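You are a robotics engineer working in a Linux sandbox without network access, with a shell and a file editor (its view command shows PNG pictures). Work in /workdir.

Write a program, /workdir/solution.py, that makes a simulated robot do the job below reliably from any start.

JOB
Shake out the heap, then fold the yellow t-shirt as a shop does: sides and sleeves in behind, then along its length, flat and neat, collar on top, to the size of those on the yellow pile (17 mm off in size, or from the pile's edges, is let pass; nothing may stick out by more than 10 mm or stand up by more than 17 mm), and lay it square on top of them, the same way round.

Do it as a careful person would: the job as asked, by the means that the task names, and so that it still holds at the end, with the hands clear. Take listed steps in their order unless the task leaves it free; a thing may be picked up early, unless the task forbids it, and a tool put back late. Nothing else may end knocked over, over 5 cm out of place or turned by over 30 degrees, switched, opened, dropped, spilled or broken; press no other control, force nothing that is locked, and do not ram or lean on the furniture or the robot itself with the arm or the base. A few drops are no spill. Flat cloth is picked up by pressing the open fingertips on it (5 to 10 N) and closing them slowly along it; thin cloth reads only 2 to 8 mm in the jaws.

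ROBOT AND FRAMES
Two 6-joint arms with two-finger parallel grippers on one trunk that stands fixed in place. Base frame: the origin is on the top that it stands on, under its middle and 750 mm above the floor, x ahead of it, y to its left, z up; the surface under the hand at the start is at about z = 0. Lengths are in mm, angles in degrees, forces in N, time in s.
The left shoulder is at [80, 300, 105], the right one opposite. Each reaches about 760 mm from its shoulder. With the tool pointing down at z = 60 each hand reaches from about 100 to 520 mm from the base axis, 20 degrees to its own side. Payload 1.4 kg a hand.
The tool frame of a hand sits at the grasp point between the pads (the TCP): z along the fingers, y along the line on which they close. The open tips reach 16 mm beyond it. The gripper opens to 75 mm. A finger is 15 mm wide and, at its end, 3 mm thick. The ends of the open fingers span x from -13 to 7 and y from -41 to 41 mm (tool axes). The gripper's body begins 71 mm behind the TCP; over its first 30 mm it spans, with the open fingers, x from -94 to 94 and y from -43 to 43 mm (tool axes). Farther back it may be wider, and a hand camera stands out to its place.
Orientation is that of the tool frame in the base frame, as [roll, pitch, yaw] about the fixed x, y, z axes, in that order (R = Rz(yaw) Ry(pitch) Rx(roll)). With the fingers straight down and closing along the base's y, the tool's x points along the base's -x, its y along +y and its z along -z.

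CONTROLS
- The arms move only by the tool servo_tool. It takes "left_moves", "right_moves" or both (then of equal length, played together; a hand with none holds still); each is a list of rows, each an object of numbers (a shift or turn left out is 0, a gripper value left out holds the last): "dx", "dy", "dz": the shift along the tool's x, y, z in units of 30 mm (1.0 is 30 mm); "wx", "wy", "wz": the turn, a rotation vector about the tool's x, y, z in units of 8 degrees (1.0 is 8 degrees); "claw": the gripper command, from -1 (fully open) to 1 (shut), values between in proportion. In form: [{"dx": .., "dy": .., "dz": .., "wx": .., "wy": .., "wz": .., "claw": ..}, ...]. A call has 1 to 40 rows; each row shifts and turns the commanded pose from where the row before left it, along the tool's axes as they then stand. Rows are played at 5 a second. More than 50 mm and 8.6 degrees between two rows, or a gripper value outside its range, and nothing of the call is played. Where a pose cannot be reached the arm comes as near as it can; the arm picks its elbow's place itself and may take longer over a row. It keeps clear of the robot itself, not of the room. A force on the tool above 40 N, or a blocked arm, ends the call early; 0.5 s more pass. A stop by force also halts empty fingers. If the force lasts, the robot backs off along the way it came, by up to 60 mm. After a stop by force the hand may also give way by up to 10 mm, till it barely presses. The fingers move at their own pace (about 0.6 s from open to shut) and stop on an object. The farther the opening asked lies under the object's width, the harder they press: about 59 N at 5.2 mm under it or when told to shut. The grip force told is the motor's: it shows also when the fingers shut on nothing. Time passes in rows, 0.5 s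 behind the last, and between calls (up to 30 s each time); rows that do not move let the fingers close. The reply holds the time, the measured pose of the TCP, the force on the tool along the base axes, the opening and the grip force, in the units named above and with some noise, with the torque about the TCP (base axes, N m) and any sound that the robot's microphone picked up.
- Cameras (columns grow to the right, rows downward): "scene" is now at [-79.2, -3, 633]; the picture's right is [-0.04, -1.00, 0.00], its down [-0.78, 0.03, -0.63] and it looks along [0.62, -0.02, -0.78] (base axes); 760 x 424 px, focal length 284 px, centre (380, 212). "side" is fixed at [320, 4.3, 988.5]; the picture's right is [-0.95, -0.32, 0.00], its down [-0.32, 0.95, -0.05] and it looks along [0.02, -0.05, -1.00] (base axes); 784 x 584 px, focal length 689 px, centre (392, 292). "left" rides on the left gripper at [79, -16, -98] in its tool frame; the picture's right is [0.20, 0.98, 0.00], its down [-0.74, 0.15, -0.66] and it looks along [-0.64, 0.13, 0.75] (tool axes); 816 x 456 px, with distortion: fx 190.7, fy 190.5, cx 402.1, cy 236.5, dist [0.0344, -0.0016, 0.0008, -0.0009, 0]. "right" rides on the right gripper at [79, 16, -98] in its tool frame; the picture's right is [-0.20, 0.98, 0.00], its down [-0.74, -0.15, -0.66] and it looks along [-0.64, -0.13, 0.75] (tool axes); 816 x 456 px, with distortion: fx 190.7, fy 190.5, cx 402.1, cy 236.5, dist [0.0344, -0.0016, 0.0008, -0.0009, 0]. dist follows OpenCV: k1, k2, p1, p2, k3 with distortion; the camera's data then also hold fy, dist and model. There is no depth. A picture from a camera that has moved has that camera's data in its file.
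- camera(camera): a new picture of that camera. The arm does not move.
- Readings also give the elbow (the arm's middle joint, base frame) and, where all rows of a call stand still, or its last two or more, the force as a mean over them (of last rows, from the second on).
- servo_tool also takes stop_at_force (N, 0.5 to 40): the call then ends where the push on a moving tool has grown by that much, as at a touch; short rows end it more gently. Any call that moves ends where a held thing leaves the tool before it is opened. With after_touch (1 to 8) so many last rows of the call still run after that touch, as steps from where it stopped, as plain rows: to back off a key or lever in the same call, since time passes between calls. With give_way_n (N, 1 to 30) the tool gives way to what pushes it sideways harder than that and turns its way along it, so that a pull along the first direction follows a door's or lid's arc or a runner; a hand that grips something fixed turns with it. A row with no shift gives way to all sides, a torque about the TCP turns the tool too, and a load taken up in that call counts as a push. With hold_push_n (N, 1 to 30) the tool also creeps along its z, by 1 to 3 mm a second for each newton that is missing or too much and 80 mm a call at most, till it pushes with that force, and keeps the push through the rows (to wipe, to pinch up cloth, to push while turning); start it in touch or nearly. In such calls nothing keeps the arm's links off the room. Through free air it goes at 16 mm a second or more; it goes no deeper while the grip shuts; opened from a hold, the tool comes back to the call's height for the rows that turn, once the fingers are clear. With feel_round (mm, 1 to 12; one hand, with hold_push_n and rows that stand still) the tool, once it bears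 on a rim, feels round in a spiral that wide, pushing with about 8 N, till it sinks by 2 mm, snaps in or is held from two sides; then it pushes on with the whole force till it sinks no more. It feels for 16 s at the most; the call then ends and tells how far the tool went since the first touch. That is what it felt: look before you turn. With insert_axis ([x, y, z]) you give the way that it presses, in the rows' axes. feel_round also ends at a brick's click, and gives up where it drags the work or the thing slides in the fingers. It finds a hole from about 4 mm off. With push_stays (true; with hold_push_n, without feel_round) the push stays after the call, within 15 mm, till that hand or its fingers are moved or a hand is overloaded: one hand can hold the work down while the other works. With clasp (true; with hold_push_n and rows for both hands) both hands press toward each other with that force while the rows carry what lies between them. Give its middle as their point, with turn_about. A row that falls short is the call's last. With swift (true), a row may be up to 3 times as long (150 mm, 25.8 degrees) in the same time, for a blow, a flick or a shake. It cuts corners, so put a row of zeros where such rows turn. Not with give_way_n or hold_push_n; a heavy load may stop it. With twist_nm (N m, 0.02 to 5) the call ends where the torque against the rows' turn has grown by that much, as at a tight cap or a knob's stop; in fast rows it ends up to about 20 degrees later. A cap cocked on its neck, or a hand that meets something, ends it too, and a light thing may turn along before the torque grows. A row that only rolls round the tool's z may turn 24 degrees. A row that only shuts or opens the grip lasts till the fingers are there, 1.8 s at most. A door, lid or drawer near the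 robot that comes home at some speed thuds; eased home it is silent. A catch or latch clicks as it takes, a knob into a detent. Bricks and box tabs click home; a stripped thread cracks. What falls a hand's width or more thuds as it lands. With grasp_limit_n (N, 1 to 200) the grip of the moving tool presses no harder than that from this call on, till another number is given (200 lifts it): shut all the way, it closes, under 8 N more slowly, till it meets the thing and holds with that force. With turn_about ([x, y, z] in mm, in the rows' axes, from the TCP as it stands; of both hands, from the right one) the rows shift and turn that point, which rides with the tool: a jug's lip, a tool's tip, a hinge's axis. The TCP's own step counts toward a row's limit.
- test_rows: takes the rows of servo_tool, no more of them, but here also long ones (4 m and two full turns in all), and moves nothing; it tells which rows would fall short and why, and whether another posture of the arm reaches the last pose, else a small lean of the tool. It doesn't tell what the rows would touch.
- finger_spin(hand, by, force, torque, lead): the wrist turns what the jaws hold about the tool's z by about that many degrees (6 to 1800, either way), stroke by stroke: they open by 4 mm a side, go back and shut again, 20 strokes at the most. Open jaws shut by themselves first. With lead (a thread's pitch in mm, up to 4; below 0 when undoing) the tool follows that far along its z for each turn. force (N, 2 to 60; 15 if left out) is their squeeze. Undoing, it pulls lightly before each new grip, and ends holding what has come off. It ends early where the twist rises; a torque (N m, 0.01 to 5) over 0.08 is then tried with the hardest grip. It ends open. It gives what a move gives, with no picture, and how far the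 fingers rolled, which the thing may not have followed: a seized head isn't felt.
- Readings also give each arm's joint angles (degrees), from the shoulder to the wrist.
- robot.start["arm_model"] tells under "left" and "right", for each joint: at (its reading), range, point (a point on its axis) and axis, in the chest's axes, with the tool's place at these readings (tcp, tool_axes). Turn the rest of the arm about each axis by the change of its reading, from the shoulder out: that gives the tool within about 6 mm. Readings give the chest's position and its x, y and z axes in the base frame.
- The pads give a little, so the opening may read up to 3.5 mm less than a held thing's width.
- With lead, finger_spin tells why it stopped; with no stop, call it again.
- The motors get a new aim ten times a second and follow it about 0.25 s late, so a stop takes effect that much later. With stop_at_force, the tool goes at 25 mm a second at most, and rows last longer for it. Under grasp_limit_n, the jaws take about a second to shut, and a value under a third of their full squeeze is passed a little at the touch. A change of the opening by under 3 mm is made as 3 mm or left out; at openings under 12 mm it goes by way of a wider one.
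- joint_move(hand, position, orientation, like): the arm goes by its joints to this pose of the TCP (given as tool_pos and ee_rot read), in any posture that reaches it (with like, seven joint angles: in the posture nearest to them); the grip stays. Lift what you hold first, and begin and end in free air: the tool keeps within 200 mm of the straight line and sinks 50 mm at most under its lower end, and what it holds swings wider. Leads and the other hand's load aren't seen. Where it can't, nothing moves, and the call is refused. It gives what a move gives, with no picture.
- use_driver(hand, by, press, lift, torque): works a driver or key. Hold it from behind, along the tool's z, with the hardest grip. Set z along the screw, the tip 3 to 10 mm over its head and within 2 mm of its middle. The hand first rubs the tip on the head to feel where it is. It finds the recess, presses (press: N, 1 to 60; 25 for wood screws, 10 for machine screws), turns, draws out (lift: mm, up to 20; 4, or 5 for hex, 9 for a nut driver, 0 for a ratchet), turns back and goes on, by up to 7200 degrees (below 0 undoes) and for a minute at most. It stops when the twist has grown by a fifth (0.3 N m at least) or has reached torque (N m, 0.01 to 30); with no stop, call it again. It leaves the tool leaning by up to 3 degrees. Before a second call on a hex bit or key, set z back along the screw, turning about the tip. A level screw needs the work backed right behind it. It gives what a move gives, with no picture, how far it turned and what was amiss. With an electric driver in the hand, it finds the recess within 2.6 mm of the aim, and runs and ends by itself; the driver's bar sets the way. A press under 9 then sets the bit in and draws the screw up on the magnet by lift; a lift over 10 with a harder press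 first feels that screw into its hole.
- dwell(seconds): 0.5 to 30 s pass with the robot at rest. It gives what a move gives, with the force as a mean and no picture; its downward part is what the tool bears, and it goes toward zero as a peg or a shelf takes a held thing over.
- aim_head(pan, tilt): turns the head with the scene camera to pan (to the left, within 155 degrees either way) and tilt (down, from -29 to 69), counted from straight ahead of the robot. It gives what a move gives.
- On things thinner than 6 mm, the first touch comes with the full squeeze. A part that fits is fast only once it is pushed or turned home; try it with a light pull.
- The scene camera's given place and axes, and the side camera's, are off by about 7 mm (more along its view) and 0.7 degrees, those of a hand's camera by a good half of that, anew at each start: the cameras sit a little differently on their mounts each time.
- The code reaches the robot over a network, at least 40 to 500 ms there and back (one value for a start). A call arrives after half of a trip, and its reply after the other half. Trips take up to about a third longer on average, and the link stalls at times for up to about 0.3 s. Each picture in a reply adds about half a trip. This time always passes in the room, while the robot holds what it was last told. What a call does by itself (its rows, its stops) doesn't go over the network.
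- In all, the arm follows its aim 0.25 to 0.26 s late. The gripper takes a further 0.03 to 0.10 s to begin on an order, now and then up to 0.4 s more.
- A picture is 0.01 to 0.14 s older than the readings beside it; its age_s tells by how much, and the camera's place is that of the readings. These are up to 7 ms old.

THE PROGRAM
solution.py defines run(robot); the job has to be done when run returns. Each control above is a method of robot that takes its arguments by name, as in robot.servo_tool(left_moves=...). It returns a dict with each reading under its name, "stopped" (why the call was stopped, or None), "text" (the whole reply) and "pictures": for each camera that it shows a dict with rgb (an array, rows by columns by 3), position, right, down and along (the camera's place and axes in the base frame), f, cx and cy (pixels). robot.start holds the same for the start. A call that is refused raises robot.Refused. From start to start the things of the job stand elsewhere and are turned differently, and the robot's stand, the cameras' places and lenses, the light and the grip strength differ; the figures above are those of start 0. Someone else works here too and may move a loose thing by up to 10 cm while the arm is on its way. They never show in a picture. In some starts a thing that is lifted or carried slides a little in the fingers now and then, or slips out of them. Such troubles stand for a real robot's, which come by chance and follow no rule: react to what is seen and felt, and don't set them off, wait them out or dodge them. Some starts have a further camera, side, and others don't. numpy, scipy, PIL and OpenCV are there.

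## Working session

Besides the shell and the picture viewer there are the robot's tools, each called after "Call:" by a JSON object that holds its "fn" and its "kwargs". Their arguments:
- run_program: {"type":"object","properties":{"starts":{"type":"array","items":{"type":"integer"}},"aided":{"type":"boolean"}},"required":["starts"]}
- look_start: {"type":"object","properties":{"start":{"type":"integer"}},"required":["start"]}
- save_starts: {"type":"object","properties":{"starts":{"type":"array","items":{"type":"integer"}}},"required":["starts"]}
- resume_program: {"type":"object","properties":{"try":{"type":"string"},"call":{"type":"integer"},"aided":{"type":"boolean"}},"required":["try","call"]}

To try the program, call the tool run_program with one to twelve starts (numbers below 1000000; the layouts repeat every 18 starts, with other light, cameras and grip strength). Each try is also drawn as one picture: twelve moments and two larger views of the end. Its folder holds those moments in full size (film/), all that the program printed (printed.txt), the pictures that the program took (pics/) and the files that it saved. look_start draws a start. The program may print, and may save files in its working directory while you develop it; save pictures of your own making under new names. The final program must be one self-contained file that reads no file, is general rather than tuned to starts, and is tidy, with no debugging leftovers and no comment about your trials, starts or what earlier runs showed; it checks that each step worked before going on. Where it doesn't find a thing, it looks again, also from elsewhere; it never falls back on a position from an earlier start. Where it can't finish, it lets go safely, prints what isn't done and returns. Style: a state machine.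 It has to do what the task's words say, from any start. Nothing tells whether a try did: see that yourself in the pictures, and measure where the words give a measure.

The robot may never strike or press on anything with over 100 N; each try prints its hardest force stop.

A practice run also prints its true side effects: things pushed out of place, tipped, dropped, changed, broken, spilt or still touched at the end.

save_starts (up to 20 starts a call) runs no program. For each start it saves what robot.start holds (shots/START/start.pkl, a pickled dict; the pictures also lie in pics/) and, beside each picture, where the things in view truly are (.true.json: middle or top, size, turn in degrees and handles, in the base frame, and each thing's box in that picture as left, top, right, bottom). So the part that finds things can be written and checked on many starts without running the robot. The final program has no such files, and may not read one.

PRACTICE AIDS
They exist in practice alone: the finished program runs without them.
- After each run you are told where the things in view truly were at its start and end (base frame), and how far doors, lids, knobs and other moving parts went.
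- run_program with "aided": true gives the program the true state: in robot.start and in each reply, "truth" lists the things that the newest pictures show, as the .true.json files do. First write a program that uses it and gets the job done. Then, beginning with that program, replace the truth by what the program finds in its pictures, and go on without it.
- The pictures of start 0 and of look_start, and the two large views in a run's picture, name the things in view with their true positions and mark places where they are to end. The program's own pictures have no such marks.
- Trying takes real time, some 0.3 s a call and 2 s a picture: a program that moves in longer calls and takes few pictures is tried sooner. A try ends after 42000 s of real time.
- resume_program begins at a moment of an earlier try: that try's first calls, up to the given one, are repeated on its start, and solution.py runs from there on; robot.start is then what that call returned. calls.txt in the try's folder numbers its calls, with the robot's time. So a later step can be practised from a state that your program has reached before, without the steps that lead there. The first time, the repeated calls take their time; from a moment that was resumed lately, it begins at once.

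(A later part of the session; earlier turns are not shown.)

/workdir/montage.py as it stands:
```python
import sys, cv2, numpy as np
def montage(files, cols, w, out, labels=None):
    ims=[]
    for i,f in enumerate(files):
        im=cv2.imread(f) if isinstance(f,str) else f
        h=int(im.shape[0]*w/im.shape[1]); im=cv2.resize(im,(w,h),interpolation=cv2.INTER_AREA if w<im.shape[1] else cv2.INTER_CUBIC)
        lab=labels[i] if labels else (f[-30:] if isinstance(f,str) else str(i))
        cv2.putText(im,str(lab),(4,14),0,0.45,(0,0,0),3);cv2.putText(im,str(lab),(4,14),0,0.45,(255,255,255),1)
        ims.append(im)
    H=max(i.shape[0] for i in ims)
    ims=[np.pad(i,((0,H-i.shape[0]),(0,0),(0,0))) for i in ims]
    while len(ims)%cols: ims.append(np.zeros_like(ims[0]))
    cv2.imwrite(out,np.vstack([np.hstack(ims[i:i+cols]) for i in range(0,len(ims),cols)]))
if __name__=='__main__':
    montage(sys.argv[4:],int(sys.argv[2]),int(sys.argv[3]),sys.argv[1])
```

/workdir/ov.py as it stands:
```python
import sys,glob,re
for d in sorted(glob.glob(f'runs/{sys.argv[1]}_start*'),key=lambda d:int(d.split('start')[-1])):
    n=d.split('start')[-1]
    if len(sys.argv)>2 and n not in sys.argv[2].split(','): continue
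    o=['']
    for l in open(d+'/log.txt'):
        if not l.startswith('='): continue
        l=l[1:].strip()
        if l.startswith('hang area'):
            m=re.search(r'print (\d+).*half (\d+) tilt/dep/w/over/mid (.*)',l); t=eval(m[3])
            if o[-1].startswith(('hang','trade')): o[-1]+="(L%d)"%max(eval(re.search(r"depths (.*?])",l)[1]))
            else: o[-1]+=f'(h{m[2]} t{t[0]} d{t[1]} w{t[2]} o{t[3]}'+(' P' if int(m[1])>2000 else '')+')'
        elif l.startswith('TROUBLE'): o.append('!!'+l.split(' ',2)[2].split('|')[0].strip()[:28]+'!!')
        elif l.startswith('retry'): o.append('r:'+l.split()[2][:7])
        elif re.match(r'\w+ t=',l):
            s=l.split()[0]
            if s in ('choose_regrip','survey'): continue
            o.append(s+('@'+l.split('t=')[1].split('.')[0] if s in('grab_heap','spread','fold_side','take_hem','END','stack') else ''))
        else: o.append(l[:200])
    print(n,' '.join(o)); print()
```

```bash
cd /workdir && python stages.py 046 && python ov.py 046 && cat pics.py vis.py fake.py && ls runs | tail -20 && cat shots/0/pics/000_side.true.json 2>/dev/null | head -60
```

```text
126  park_tray park_tray grab_heap@23 hang(L358) hang(L431) stretch(h232 t24 d194 w252 o94 P) trade(L291) stretch(h179 t-14 d245 w276 o2) lay_lower_edge(h179 t0 d246 w276 o0) take_hem@127 hem half 141(h145 t0 d402 w210 o135 P) spread@143 check_spread spread [428, 155, 184, 202, 3] [115, -8] fold_side@153 fold_side@177 fold_length check_folded fetch_tray fetch_tray stack@248 check_stack return_tray END@324

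127  park_tray grab_heap@11 hang(L347) hang(L414) stretch(h223 t22 d206 w276 o77 P) trade(L304) stretch(h198 t-8 d267 w276 o7) lay_lower_edge(h198 t8 d303 w282 o7) take_hem@126 hem half 142(h146 t8 d394 w234 o110 P) spread@153 check_spread spread [413, 156, 210, 194, 3] [114, 9] fold_side@164 fold_side@186 fold_length check_folded fetch_tray fetch_tray stack@255 check_stack return_tray END@346

129  park_tray park_tray grab_heap@25 hang(L318) hang(L479) stretch(h238 t30 d213 w288 o68) trade(L359) stretch(h192 t0 d246 w276 o3) lay_lower_edge(h192 t0 d227 w258 o6) take_hem@127 hem half 138(h142 t10 d386 w234 o124) turn_over !!a move ended short of its go!! park_tray grab_heap@156 hang(L224) hang(L523) r:move stretch !!a move ended short of its go!! park_tray grab_heap@244 STOP END@244

130  park_tray park_tray grab_heap@22 hang(L238) hang(L400) stretch(h221 t-4 d249 w294 o-3) lay_lower_edge(h221 t0 d225 w270 o9) take_hem@97 hem half 137(h141 t-6 d352 w252 o77 P) trade(L410) stretch(h234 t-24 d158 w276 o39) trade(L256) stretch(h192 t12 d222 w222 o146 P) trade(L253) stretch(h220 t-36 d186 w348 o10) trade(L274) stretch(h194 t-20 d162 w240 o26) trade STOP END@230

131  park_tray park_tray grab_heap@23 hang(L272) hang(L538) stretch(h174 t-34 d107 w324 o62) trade(L211) stretch(h161 t-40 d277 w252 o76 P) trade(L416) stretch(h223 t-24 d116 w330 o11) trade(L229) stretch(h171 t-30 d90 w198 o177) trade(L242) stretch(h237 t-24 d125 w312 o62) trade(L258) stretch(h179 t-18 d69 w300 o45) trade STOP END@246

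132  park_tray grab_heap@10 hang(L415) hang(L419) stretch(h217 t28 d179 w306 o18 P) trade(L253) stretch(h161 t26 d102 w276 o78) trade(L186) hang(L468) stretch(h220 t40 d188 w234 o34) trade(L242) stretch(h134 t22 d76 w282 o-6) trade(L122) hang(L484) stretch(h210 t2 d271 w294 o1) lay_lower_edge(h210 t-4 d263 w276 o6) take_hem@261 hem half 133(h140 t8 d379 w258 o81 P) spread@277 check_spread spread [428, 153, 206, 198, -1] [117, -10] fold_side@293 fold_side@315 fold_length check_folded fetch_tray fetch_tray stack@375 check_stack return_tray STOP END@452

134  park_tray grab_heap@9 hang(L234) hang(L486) stretch(h193 t-2 d285 w276 o7) lay_lower_edge(h193 t0 d250 w258 o9) take_hem@82 hem half 133(h140 t0 d321 w264 o42 P) lay_lower_edge(h140 t40 d276 w204 o52 P) take_hem@111 hem half 116 stretch(h179 t-6 d272 w204 o19) trade(L392) stretch(h222 t-40 d156 w228 o24) trade(L229) stretch(h162 t-10 d77 w216 o55) trade(L121) hang(L448) stretch(h219 t12 d131 w228 o149) trade STOP END@234

136  park_tray park_tray grab_heap@31 hang(L337) hang(L494) stretch(h199 t22 d252 w240 o91 P) trade(L344) stretch(h217 t2 d216 w276 o5) lay_lower_edge(h217 t2 d251 w300 o-4) take_hem@154 hem half 141(h145 t-4 d392 w240 o82 P) spread@178 check_spread spread [449, 161, 202, 256, 8] [116, -10] fold_side@190 r:clear r:clear r:clear !!no clear way for the arm!! fold_side@227 r:clear r:clear r:clear !!no clear way for the arm!! fold_side@263 r:clear r:clear r:clear !!no clear way for the arm!! STOP END@294

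137  park_tray park_tray grab_heap@22 hang(L335) hang(L355) hang(L410) stretch(h222 t-40 d162 w270 o65) trade(L351) stretch(h181 t40 d309 w234 o81) trade(L491) stretch(h214 t-6 d212 w240 o30) lay_lower_edge(h214 t-2 d224 w246 o21) take_hem@166 hem half 193 stretch(h263 t18 d232 w240 o77) trade(L351) stretch(h239 t0 d238 w294 o-3) lay_lower_edge(h239 t0 d223 w282 o-3) take_hem@230 hem half 137(h141 t26 d393 w228 o38) lay_lower_edge(h141 t0 d413 w168 o75) take_hem@268 hem half 119(h140 t8 d423 w216 o35 P) trade STOP END@283

138  park_tray park_tray grab_heap@23 hang(L352) hang(L409) stretch(h221 t34 d149 w300 o13) trade(L266) stretch(h120 t-8 d289 w264 o-6) lay_lower_edge(h120 t-40 d256 w174 o72) take_hem@118 !!the hem does not lie open!! park_tray grab_heap@127 hang(L262) hang(L456) stretch(h263 t-18 d237 w282 o84) trade(L342) stretch(h231 t-4 d237 w288 o8) lay_lower_edge(h231 t4 d236 w294 o-3) take_hem@248 hem half 139(h143 t-22 d384 w222 o58) turn_over !!a move ended short of its go!! park_tray grab_heap@286 STOP END@286

139  park_tray grab_heap@9 hang(L236) hang(L516) stretch(h221 t2 d277 w294 o4) lay_lower_edge(h221 t-4 d257 w276 o12) take_hem@78 hem half 141(h145 t-14 d378 w258 o80 P) spread@102 check_spread spread [432, 158, 220, 204, 1] [109, 12] fold_side@112 fold_side@132 fold_length r:clear r:clear r:clear !!no clear way for the arm!! fold_length r:clear r:clear r:clear !!no clear way for the arm!! fold_length r:clear r:clear r:clear !!no clear way for the arm!! STOP END@236

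142  park_tray grab_heap@9 hang(L466) hang(L443) stretch(h242 t40 d173 w306 o70 P) trade(L261) stretch(h217 t-4 d195 w282 o4) trade(L296) stretch(h203 t-14 d198 w258 o101 P) trade(L258) stretch(h211 t0 d199 w282 o3) lay_lower_edge(h211 t4 d186 w276 o2) take_hem@179 hem half 139(h143 t20 d337 w246 o4 P) lay_lower_edge(h143 t-40 d286 w138 o111) take_hem@203 !!the hem does not lie open!! park_tray grab_heap@212 hang(L326) hang STOP END@253

"""pictures of a run by state: usage pics.py RUN STATE CAMERA which(last/first/all) [starts] [max]"""
import sys,glob,re,cv2,numpy as np
from montage import montage
from vis import load,top
def listing(d):
    """(state, visit, camera, file, log line) for every picture"""
    files={c:sorted(glob.glob(d+f'/pics/*_{c}.png'))[1:] for c in ('scene','side','left','right')}
    out=[]; state=None; visit=0
    for l in open(d+'/log.txt'):
        m=re.match(r'= (\w+) t=',l)
        if m: state=m[1]; visit+=1
        m=re.search(r'\] camera (\w+)',l)
        if m and files[m[1]]: out.append((state,visit,m[1],files[m[1]].pop(0),l))
    return out
def dirs(run): return sorted(glob.glob(f'runs/{run}_*'),key=lambda s:int(s.split('start')[-1].split('_')[0]))
import numpy as np, cv2, json, glob
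def load(f):
    p=json.load(open(f[:-4]+'.json')); p={k:(np.array(v) if isinstance(v,list) else v) for k,v in p.items()}
    p['rgb']=cv2.imread(f)[:,:,::-1].copy(); return p
def project(p,P):
    d=np.asarray(P,float)-p['position']; z=d@p['along']; z=np.where(z>1,z,np.nan)
    x=d@p['right']/z; y=d@p['down']/z
    if 'dist' in p:
        k1,k2,p1,p2,k3=p['dist']; r2=x*x+y*y; s=1+k1*r2+k2*r2*r2
        s=np.where(r2<9,s,np.nan)
        x,y=x*s+2*p1*x*y+p2*(r2+2*x*x), y*s+p1*(r2+2*y*y)+2*p2*x*y
    return np.stack([p['cx']+p['f']*x,p['cy']+p.get('fy',p['f'])*y],-1)
def top(p,x=(0,600),y=(-400,400),z=0,s=1.0,grid=True,marks=()):
    X,Y=np.meshgrid(np.arange(x[1],x[0],-s),np.arange(y[1],y[0],-s),indexing='ij')
    uv=np.nan_to_num(project(p,np.stack([X,Y,np.full_like(X,z,dtype=float)],-1)),nan=-100).astype(np.float32)
    im=cv2.remap(p['rgb'][:,:,::-1],uv[...,0],uv[...,1],cv2.INTER_CUBIC)
    if grid:
        for gx in range(int(np.ceil(x[0]/100))*100,x[1]+1,100):
            for gy in range(int(np.ceil(y[0]/100))*100,y[1]+1,100):
                cv2.drawMarker(im,(int((y[1]-gy)/s),int((x[1]-gx)/s)),(255,255,255) if gy else (255,255,0),0,7)
    for m in marks: cv2.circle(im,(int((y[1]-m[1])/s),int((x[1]-m[0])/s)),3,(255,0,255),-1)
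    return im
"""dry run of solution.py: kinematics only"""
import sys,numpy as np
from scipy.spatial.transform import Rotation as R_
class Fake:
    class Refused(Exception): pass
    def __init__(s,l=(232,203,85),r=(230,-202,85),gap=4,truth=None):
        s.p={'left':np.array(l,float),'right':np.array(r,float)}; s.R={h:R_.from_euler('xyz',[180,0,180],degrees=True).as_matrix() for h in s.p}; s.g={h:gap for h in s.p}; s.t=0; s.truth=truth; s.start=s.rd()
    def rd(s):
        d=dict(t=round(s.t,1),stopped=None,text='',pictures={},truth=s.truth)
        for h in s.p: d.update({h+'_tool_pos':s.p[h].tolist(),h+'_ee_rot':R_.from_matrix(s.R[h]).as_euler('xyz',degrees=True).tolist(),h+'_finger_gap':round(s.g[h],1),h+'_grip_force':0,h+'_wrist_force':[0,0,0]})
        return d
    def servo_tool(s,**k):
        for h in s.p:
            for row in k.get(h+'_moves',[]):
                d=np.array([row[x] for x in('dx','dy','dz')])*30; w=np.array([row[x] for x in('wx','wy','wz')])*8
                m=3 if k.get('swift') else 1
                assert np.linalg.norm(d)<=50*m and np.linalg.norm(w)<=8.6*m,(d,w)
                s.p[h]=s.p[h]+s.R[h]@d; s.R[h]=s.R[h]@R_.from_rotvec(w,degrees=True).as_matrix(); s.g[h]=max(4,(1-row['claw'])*37.5)
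        s.t+=0.5+0.2*max(len(k.get(h+'_moves',[])) for h in s.p); return s.rd()
    def __getattr__(s,n): return lambda **k: s.rd()
if __name__=='__main__':
    import os; os.makedirs('/tmp/f_start0',exist_ok=True); os.chdir('/tmp/f_start0'); open('log.txt','w')
    ns={}; exec(open('/workdir/solution.py').read(),ns)
    try: ns['run'](Fake(*eval(sys.argv[1]) if len(sys.argv)>1 else ()))
    finally: print(open('log.txt').read())
044_start117
044_start120
044_start122
044_start123
044_start125
045_start110
046_start126
046_start127
046_start129
046_start130
046_start131
046_start132
046_start134
046_start136
046_start137
046_start138
046_start139
046_start142
047_start126
048_start127
{"time_s": 0.0, "things": [{"name": "yellow t-shirt", "centre": [381.0, 74.0, 33.0], "corners": [[281.0, 60.0, 38.0], [436.0, -22.0, 3.0], [488.0, 85.0, 2.0], [403.0, 170.0, 3.0]], "top_z": 106.0, "own_corners": [[393.0, 96.0, 1.0], [394.0, 44.0, 2.0], [430.0, -3.0, 1.0], [323.0, 112.0, 1.0]], "lies_open": 0.18, "neck": [388.0, 49.0, 69.0], "box": [262, 283, 404, 420]}, {"name": "folded yellow t-shirt", "centre": [365.0, -352.0, 35.0], "size": [189.0, 229.0, 21.0], "yaw": 111.0, "tilt": 0, "foot_top_z": [25.0, 46.0], "box": [358, 33, 515, 142]}, {"name": "folded yellow t-shirt", "centre": [362.0, -348.0, 14.0], "size": [189.0, 229.0, 21.0], "yaw": 109.0, "tilt": 0, "foot_top_z": [2.0, 26.0], "box": [357, 83, 510, 149]}, {"name": "stock tray", "centre": [364.0, -349.0, 11.0], "size": [230.0, 280.0, 22.0], "yaw": 110.0, "tilt": 0, "foot_top_z": [0.0, 22.0], "box": [340, 52, 536, 169]}]}
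```

View /workdir/v/a.png

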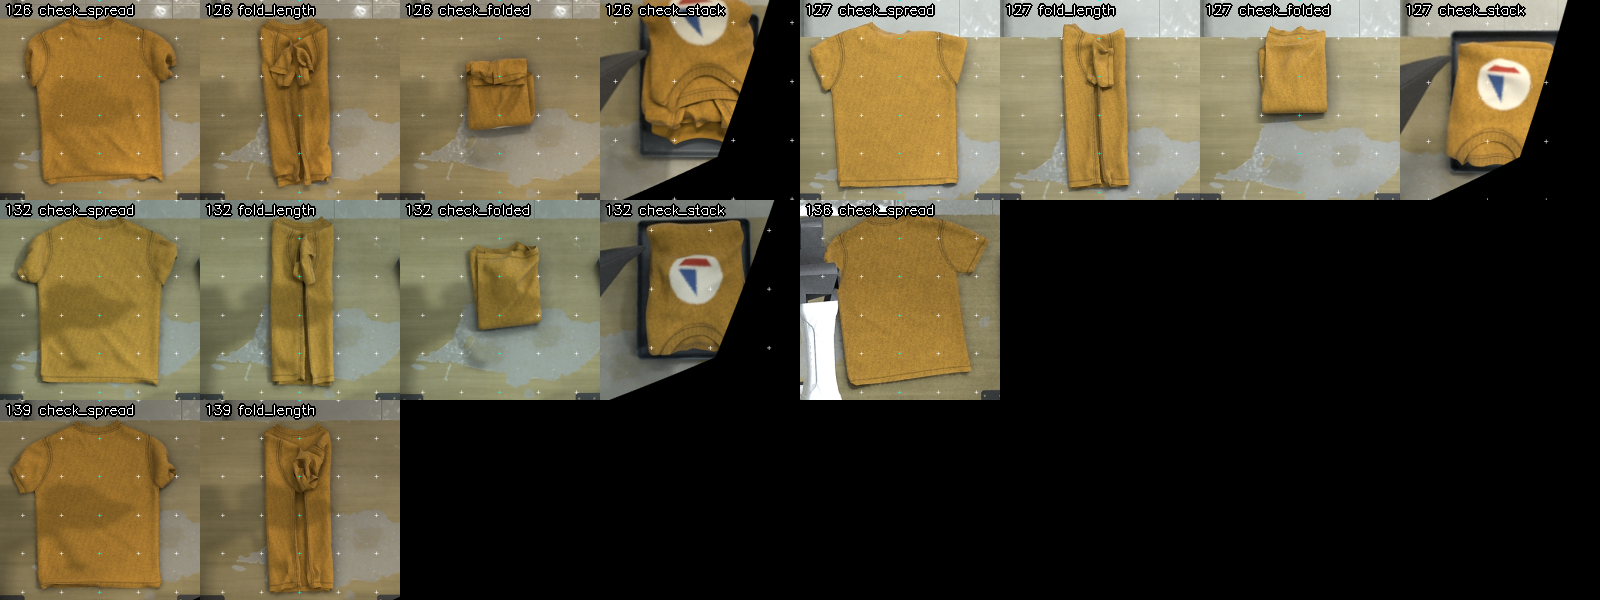

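View /workdir/start0/pics/000_side.png

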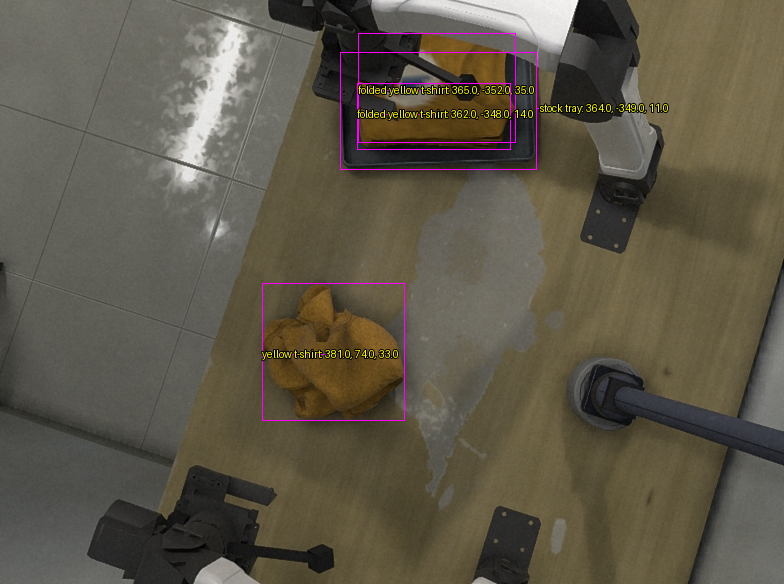

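```bash
cd /workdir && cat runs/047_start126/log.txt | cut -c1-260; echo; cat runs/048_start127/log.txt | cut -c1-260; ls runs/047_start126/pics runs/048_start127/pics; sed -n '/= spread/,$p' runs/046_start132/log.txt | cut -c1-250
```

```text
runs/047_start126/pics:
002_scene.json
002_scene.png

runs/048_start127/pics:
002_scene.json
002_scene.png
= spread t=277.8 #149
 #150 [3753s t=291.3]    | l34 [331,320,234] e[1,0,4] a[21,2,4] F[-3,-2,-5] g24.2/0 | r34 [330,-319,228] e[0,1,-2] a[26,-2,-4] F[-2,1,-4] g23.8/0
= check_spread t=291.3 #150
 #151 [3754s t=] camera side  [[119,-153,2],[135,146,7],[421,177,1],[444,-178,1]] n[546,-4,3] open 0.92 top 31.0
 #152 [3754s t=293.1] aim_head  
 #153 [3755s t=] camera scene  [[119,-153,2],[135,146,7],[421,177,1],[444,-178,1]] n[546,-4,3] open 0.92 top 31.0
=   spread [428, 153, 206, 198, -1] [117, -10]
= fold_side t=293.1 #153
 #154 [3756s t=] camera scene  [[119,-153,2],[135,146,7],[421,177,1],[444,-178,1]] n[546,-4,3] open 0.92 top 31.0
 #155 [3759s t=297.8]    | l14 [426,192,50] e[3,0,2] a[10,0,-1] F[0,0,3] g30.2/0 | r14 [167,148,50] e[2,1,2] a[0,0,-5] F[-3,-7,-1] g29.8/0
 #156 [3760s t=] camera left 
    match left [423, 178] offset [12, 12]
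 #157 [3760s t=] camera right 
    match right [150, 135] offset [16, 8]
 #158 [3771s t=300.6]    | l6 [437,190,20] e[2,0,16] a[10,0,-1] F[2,-1,9] g30.0/0 | r6 [166,145,21] e[-1,2,21] a[0,0,-5] F[2,2,9] g30.0/0
 #159 [3829s t=307.0]    | l3 [438,186,20] e[4,-5,17] a[10,0,-1] F[1,0,6] g4.1/7 | r3 [166,143,21] e[-2,3,20] a[0,0,-5] F[1,1,7] g2.2/56
 #160 [3856s t=310.4]    | l12 [433,-11,33] e[0,-2,5] a[18,12,-1] F[-6,7,0] g1.9/56 | r12 [167,22,30] e[1,0,2] a[2,23,-5] F[0,1,2] g2.2/56
 #161 [3876s t=315.0]    | l12 [328,319,229] e[-2,-1,-1] a[26,2,4] F[-2,-1,-5] g21.8/0 | r12 [332,-320,230] e[2,0,0] a[26,-2,-4] F[-2,1,-4] g22.1/0
= fold_side t=315.0 #161
 #162 [3877s t=] camera scene  [[115,-148,2],[136,10,15],[422,9,20],[443,-178,1]] n[546,-4,3] open 0.69 top 37.0
 #163 [3880s t=319.2]    | l14 [162,-138,51] e[3,0,3] a[0,0,6] F[1,-2,0] g31.0/0 | r14 [446,-184,50] e[5,0,2] a[10,0,-1] F[5,1,1] g31.2/0
 #164 [3882s t=] camera right 
    match right [425, -192] offset [21, 2]
 #165 [3883s t=] camera left 
    match left [147, -149] offset [6, 4]
 #166 [3897s t=322.6]    | l6 [156,-145,20] e[3,0,20] a[0,0,6] F[2,-4,10] g31.0/0 | r6 [449,-189,19] e[3,1,15] a[10,0,-1] F[1,0,7] g31.0/0
 #167 [3951s t=329.1]    | l3 [154,-145,20] e[4,0,21] a[0,0,6] F[2,2,7] g1.9/56 | r3 [450,-186,19] e[8,6,17] a[10,0,-1] F[1,-1,7] g5.8/7
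 #168 [3980s t=332.5]    | l12 [155,-34,29] e[1,1,1] a[0,-18,6] F[-1,-1,0] g1.9/56 | r12 [451,-15,38] e[4,1,10] a[22,-9,-1] F[-4,-5,1] g3.1/56
 #169 [3998s t=335.9]    | l12 [331,322,233] e[1,2,3] a[26,2,4] F[-3,-1,-4] g21.8/0 | r12 [328,-321,229] e[-2,-1,-1] a[26,-2,-4] F[-2,1,-3] g22.1/0
= fold_length t=335.9 #169
 #170 [3999s t=] camera side  [[117,-32,26],[133,-2,15],[420,7,19],[447,-35,29]] n[543,-9,3] open 0.47 top 52.0
 #171 [3999s t=] camera scene  [[117,-32,26],[133,-2,15],[420,7,19],[447,-35,29]] n[543,-9,3] open 0.47 top 52.0
 #172 [4002s t=340.6]    | l15 [135,56,51] e[3,-4,3] a[2,-26,-97] F[0,0,1] g33.8/0 | r15 [141,-83,50] e[2,0,2] a[2,26,95] F[0,-1,0] g34.1/0
 #173 [4003s t=] camera left 
    match left [127, 55] offset [0, 15]
 #174 [4004s t=] camera right 
    match right [121, -85] offset [12, 14]
 #175 [4011s t=343.1]    | l4 [129,70,18] e[2,-1,7] a[2,-26,-97] F[-1,3,10] g33.8/0 | r4 [136,-67,19] e[4,4,7] a[2,26,95] F[-2,-3,4] g34.1/0
 #176 [4030s t=345.3]    | l3 [127,64,17] e[2,-7,10] a[0,-21,-97] F[-1,2,7] g2.2/50 | r3 [138,-65,19] e[9,10,10] a[2,26,95] F[0,-1,4] g3.6/56
 #177 [4068s t=350.3]    | l20 [394,65,78] e[3,0,2] a[-9,-24,-97] F[3,-2,0] g2.2/50 | r20 [400,-82,76] e[2,4,0] a[0,30,95] F[-5,-1,-1] g3.6/56
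 #178 [4070s t=] camera scene  [[399,-37,85],[409,-2,62],[342,4,18],[377,-42,24]] n[466,-6,4] open 0.25 top 85.0
    fold neck end [126, 337, 317] strip [423, 78]
 #179 [4089s t=356.0]    | l22 [335,319,228] e[5,-1,-2] a[26,2,4] F[-3,0,-3] g22.1/0 | r22 [332,-319,228] e[2,1,-2] a[26,-2,-4] F[0,1,0] g21.6/0
= check_folded t=356.0 #179
 #180 [4090s t=] camera side  [[479,-45,11],[448,-13,11],[352,1,19],[403,-45,15]] n[474,2,4] open 0.25 top 48.0
 #181 [4091s t=] camera scene  [[479,-45,11],[448,-13,11],[352,1,19],[403,-45,15]] n[474,2,4] open 0.25 top 48.0
= fetch_tray t=356.0 #181
 #182 [4092s t=358.6]    | l5 [274,322,402] e[4,2,2] a[62,6,5] F[0,0,-4] g22.1/0 | r5 [272,-319,397] e[2,1,-3] a[62,-6,-5] F[0,0,2] g21.6/0
 #183 [4093s t=360.4] aim_head  
 #184 [4093s t=] camera scene  [[479,-45,11],[448,-13,11],[352,1,19],[403,-45,15]] n[474,2,4] open 0.25 top 48.0
 #185 [4095s t=364.0]    | r12 [387,-519,66] e[4,-1,0] a[9,20,19] F[-6,5,-1] g21.6/0
 #186 [4096s t=] camera right 
 #187 [4097s t=366.0]    | r4 [388,-520,27] e[4,-1,2] a[9,20,19] F[-2,2,2] g21.6/1
 #188 [4099s t=367.2]    | r2 [385,-515,22] e[3,-1,-3] a[9,20,19] F[5,-4,-1] g7.2/26
 #189 [4102s t=369.6]    | r8 [405,-386,22] e[12,-11,-4] a[0,16,0] F[4,-2,0] g6.5/21
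 #190 [4104s t=371.5]    | r5 [394,-395,149] e[0,0,-1] a[12,16,0] F[3,0,0] g15.8/0
= fetch_tray t=371.5 #190
 #191 [4105s t=373.7]    | l7 [272,322,404] e[2,2,4] a[62,6,5] F[0,0,-1] g22.1/0 | r7 [276,-323,398] e[6,-3,-2] a[62,-6,-5] F[0,-2,-3] g15.8/0
 #192 [4106s t=375.1] aim_head  
 #193 [4106s t=] camera scene  [[479,-45,11],[448,-13,11],[352,1,19],[403,-45,15]] n[474,2,4] open 0.25 top 48.0
= stack t=375.1 #193
 #194 [4107s t=376.5]    | l1 [272,322,405] e[2,2,5] a[62,6,5] F[0,0,0] g22.1/0 | r1 [275,-322,399] e[5,-2,-1] a[62,-6,-5] F[0,-1,-1] g15.8/0
 #195 [4108s t=377.8] aim_head  
 #196 [4108s t=] camera scene  [[479,-45,11],[448,-13,11],[352,1,19],[403,-45,15]] n[474,2,4] open 0.25 top 48.0
 #197 [4111s t=381.8]    | r13 [451,-231,210] e[3,-3,2] a[30,-14,89] F[3,2,2] g74.9/0
 #198 [4111s t=] camera right 
 #199 [4115s t=388.4]    | l27 [329,-153,125] e[2,-2,-1] a[34,-61,-61] F[0,-1,2] g74.9/0 | r27 [274,-319,398] e[4,1,-2] a[62,-6,-5] F[0,0,-1] g74.9/0
 #200 [4116s t=] camera left 
 #201 [4118s t=392.4]    | l14 [269,320,400] e[-1,0,0] a[62,6,5] F[0,-2,3] g74.9/0
 #202 [4120s t=396.7]    | l15 [489,-195,106] e[4,0,5] a[22,-49,-91] F[1,0,1] g41.0/0 | r15 [496,-357,100] e[4,1,-1] a[5,21,89] F[-1,0,-1] g40.8/0
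 #203 [4121s t=] camera left 
    match left [473, -208] offset [14, 8]
 #204 [4122s t=] camera right 
    match right [471, -360] offset [26, 10]
 #205 [4124s t=401.4]    | l14 [336,319,232] e[6,-1,2] a[26,2,4] F[1,-1,2] g41.0/0 | r14 [335,-320,229] e[5,0,-1] a[26,-2,-4] F[0,0,1] g40.8/0
 #206 [4125s t=403.0] aim_head  
 #207 [4126s t=] camera scene  [[479,-45,11],[448,-13,11],[352,1,19],[403,-45,15]] n[474,2,4] open 0.25 top 48.0
 #208 [4128s t=407.3]    | l15 [278,45,66] e[0,-1,4] a[6,-22,-85] F[0,0,2] g41.0/0 | r15 [300,-105,61] e[3,-3,-1] a[2,22,95] F[-3,-2,-1] g40.8/0
 #209 [4129s t=] camera left 
    match left [264, 39] offset [2, 16]
 #210 [4130s t=] camera right 
    match right [279, -113] offset [14, 14]
 #211 [4142s t=410.4]    | l7 [268,54,18] e[3,-2,12] a[6,-22,-85] F[-1,1,8] g41.0/1 | r7 [297,-98,18] e[5,2,10] a[2,22,95] F[0,0,7] g40.8/0
 #212 [4263s t=421.4]    | l3 [271,48,17] e[8,-8,14] a[6,-22,-85] F[-1,1,6] g6.0/35 | r3 [302,-94,18] e[15,7,13] a[2,22,95] F[0,-2,7] g7.2/29
    bundle [np.float64(200.25)] 65.46220930232559
 #213 [4319s t=426.2]    | l19 [264,-194,267] e[-3,-3,-3] a[50,-32,-91] F[-1,8,-6] g5.3/56 | r19 [278,-347,266] e[1,6,-4] a[56,19,89] F[-2,0,-3] g6.7/28
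 #214 [4322s t=] camera side  [[317,-327,97],[313,-248,103],[285,-251,186],[304,-303,140]] n[281,-269,69] open 0.09 top 284.0
 #215 [4373s t=430.4]    | l15 [458,-196,85] e[-2,-4,3] a[24,-40,-91] F[-7,7,-2] g5.0/56 | r15 [470,-350,83] e[0,6,1] a[10,22,89] F[-6,1,0] g6.7/27
 #216 [4377s t=] camera side  [[320,-334,52],[332,-240,62],[390,-252,59],[343,-300,56]] n[294,-268,47] open 0.22 top 105.0
 #217 [4384s t=] camera scene  [[321,-334,52],[332,-240,62],[390,-252,59],[343,-300,56]] n[294,-268,47] open 0.22 top 105.0
 #218 [4409s t=435.9]    | l20 [272,315,402] e[2,-5,2] a[62,6,5] F[0,-1,-2] g22.1/0 | r20 [274,-320,398] e[4,0,-2] a[62,-6,-5] F[1,1,1] g22.6/0
= check_stack t=435.9 #218
 #219 [4409s t=] camera side  [[320,-334,52],[330,-241,60],[388,-251,59],[342,-301,55]] n[292,-269,47] open 0.25 top 88.0
 #220 [4410s t=438.0] aim_head  
 #221 [4411s t=] camera scene  [[320,-334,52],[330,-241,60],[388,-251,59],[342,-301,55]] n[292,-269,47] open 0.25 top 88.0
 #222 [4413s t=441.9]    | r13 [450,-229,207] e[2,-1,0] a[30,-14,89] F[-1,-1,1] g74.9/0
 #223 [4414s t=] camera right 
 #224 [4418s t=448.4]    | l27 [330,-150,127] e[4,1,1] a[34,-61,-61] F[1,-2,2] g74.9/0 | r27 [271,-321,401] e[1,-1,1] a[62,-6,-5] F[0,0,0] g74.9/0
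 #225 [4418s t=] camera left 
 #226 [4421s t=452.4]    | l14 [272,323,401] e[2,3,1] a[62,6,5] F[0,-2,-4] g74.9/0
= return_tray t=452.4 #226
= STOP
= END t=452.4 real 4421cat: runs/047_start126/log.txt: No such file or directory
cat: runs/048_start127/log.txt: No such file or directory
```

```bash
cd /workdir && cat sheet.py | head -40; python sheet.py 046 hang 131,134,130 8; grep -n "turn_over" -B6 -A4 runs/046_start129/log.txt | cut -c1-260 | head -40
```

```text
"""sheet.py RUN what [starts] : what = hang (stretch/take_hem outlines) | state name (top views before pinches)"""
import sys; sys.path.insert(0,'/workdir')
exec(open('/workdir/devx.py').read())
from pics import *
def events(run,starts=None):
    for d in dirs(run):
        n=int(d.split('start')[-1].split('_')[0])
        if starts and n not in starts: continue
        lines=open(d+'/log.txt').read().split('\n')
        for st,vis,cam,f,l in listing(d):
            i=lines.index(l.rstrip('\n'))
            P={}
            for q in range(i):
                for h,m in re.findall(r'\| ([lr])\d+ (\[[-\d,]+\])',lines[q]): P[h]=np.array(eval(m),float)
            m=re.search(r'(\[\[.*\]\]) n(\[.*?\])',l); C=np.array(eval(m[1])+[eval(m[2])],float) if m else None
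            yield dict(n=n,st=st,vis=vis,cam=cam,f=f,P=P,C=C,after=lines[i+1:i+9],i=i,lines=lines)
def who(p,C):
    if C is None: return '?'
    dd=np.linalg.norm(C-p,axis=1); return ('K','k','C','c','N')[dd.argmin()]+(str(int(dd.min())) if dd.min()>30 else '')
def dots(im,C,fn):
    if C is None: return
    for c,t in zip(C,'KkCcN'):
        x,y=fn(c); cv2.putText(im,t,(int(x)-5,int(y)+5),0,0.6,(255,255,0) if t in 'Kk' else (255,0,255) if t in 'Cc' else (255,255,255),2)
if __name__=='__main__':
    run,what=sys.argv[1:3]; starts=[int(x) for x in sys.argv[3].split(',')] if len(sys.argv)>3 and sys.argv[3] else None
    cols=int(sys.argv[4]) if len(sys.argv)>4 else 6
    ims=[];lab=[]
    for e in events(run,starts):
        if e['cam']!='scene': continue
        hang='hang area' in e['after'][0]
        if what=='hang' and hang and e['st'] not in ('hang','trade') and len(e['P'])==2:
            v=View(load(e['f'])); mid=(e['P']['l']+e['P']['r'])/2
            g=raster((-mid[2]-20,-mid[2]+480),(-280,280),2.0); pts=np.stack([np.full(g.shape[:2],mid[0]),-g[...,1],-g[...,0]],-1)
            im=np.clip(1.4*np.stack([v.sample(v.picture['rgb'][...,k],pts) for k in (2,1,0)],-1),0,255).astype(np.uint8)
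            dots(im,e['C'],lambda c:((280-c[1])/2,(mid[2]+20-c[2])/2))
            ims.append(im); lab.append(f"{e['n']} {e['st'][:4]}{e['vis']} {who(e['P']['l'],e['C'])}-{who(e['P']['r'],e['C'])} h{(e['P']['l'][1]-e['P']['r'][1])/2:.0f}")
        elif what!='hang' and e['st'] in what.replace('hang1','hang').split(',') and not hang:
            if ims and lab[-1].startswith(f"{e['n']} {e['st'][:4]}{e['vis']} "): continue
            txt='\n'.join(e['after']); txt=txt.split('camera scene')[0]
            ms=[eval(m) for m in re.findall(r'match \w+ (\[[-\d, ]+\])',txt)]; off=re.findall(r'offset (\[[-\d, ]+\])',txt)
21
109-=   hem half 138
110- #85 [1920s t=139.9]    | l14 [421,139,486] e[1,-3,-4] a[82,0,-90] F[-2,2,-4] g2.2/54 | r14 [420,-140,485] e[0,2,-5] a[82,0,90] F[-2,-3,-6] g2.8/54
111- #86 [1939s t=141.3]    | l4 [423,136,484] e[3,-6,-6] a[82,0,-90] F[0,1,-3] g2.2/54 | r4 [424,-139,484] e[4,3,-6] a[82,0,90] F[-1,1,-2] g2.8/54
112- #87 [1950s t=142.5] aim_head  
113- #88 [1952s t=] camera scene  [[434,130,477],[444,-146,471],[416,-174,181],[467,175,169]] n[430,-25,82] open 0.14 top 488.0
114-=   hang area 96k print 0 at None depths [356, 395, 398, 392, 383, 374] half 142 tilt/dep/w/over/mid [10, 386, 234, 124, -28]
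115:= turn_over t=142.5 #88
116- #89 [2022s t=147.8]    | l40 [481,113,186] e[151,-207,-44] a[26,2,4] F[4,-1,3] g2.2/55 | r40 [224,106,212] e[-106,426,-18] a[26,-2,-4] F[2,-1,0] g2.8/54
117-   >> right hand out of reach,approached as far as the arm can: row 20 (row 20: the arm would meet the other arm; short by 17.0 mm and 4.0 degrees)
118-= TROUBLE Trouble a move ended short of its goal | line ['move', 'play']
119- #90 [2043s t=149.3]    | l4 [470,2,139] e[2,-2,-1] a[22,-16,-36] F[-8,4,-4] g2.0/54 | r4 [210,-3,140] e[-2,0,0] a[9,18,63] F[2,4,1] g2.8/54
```

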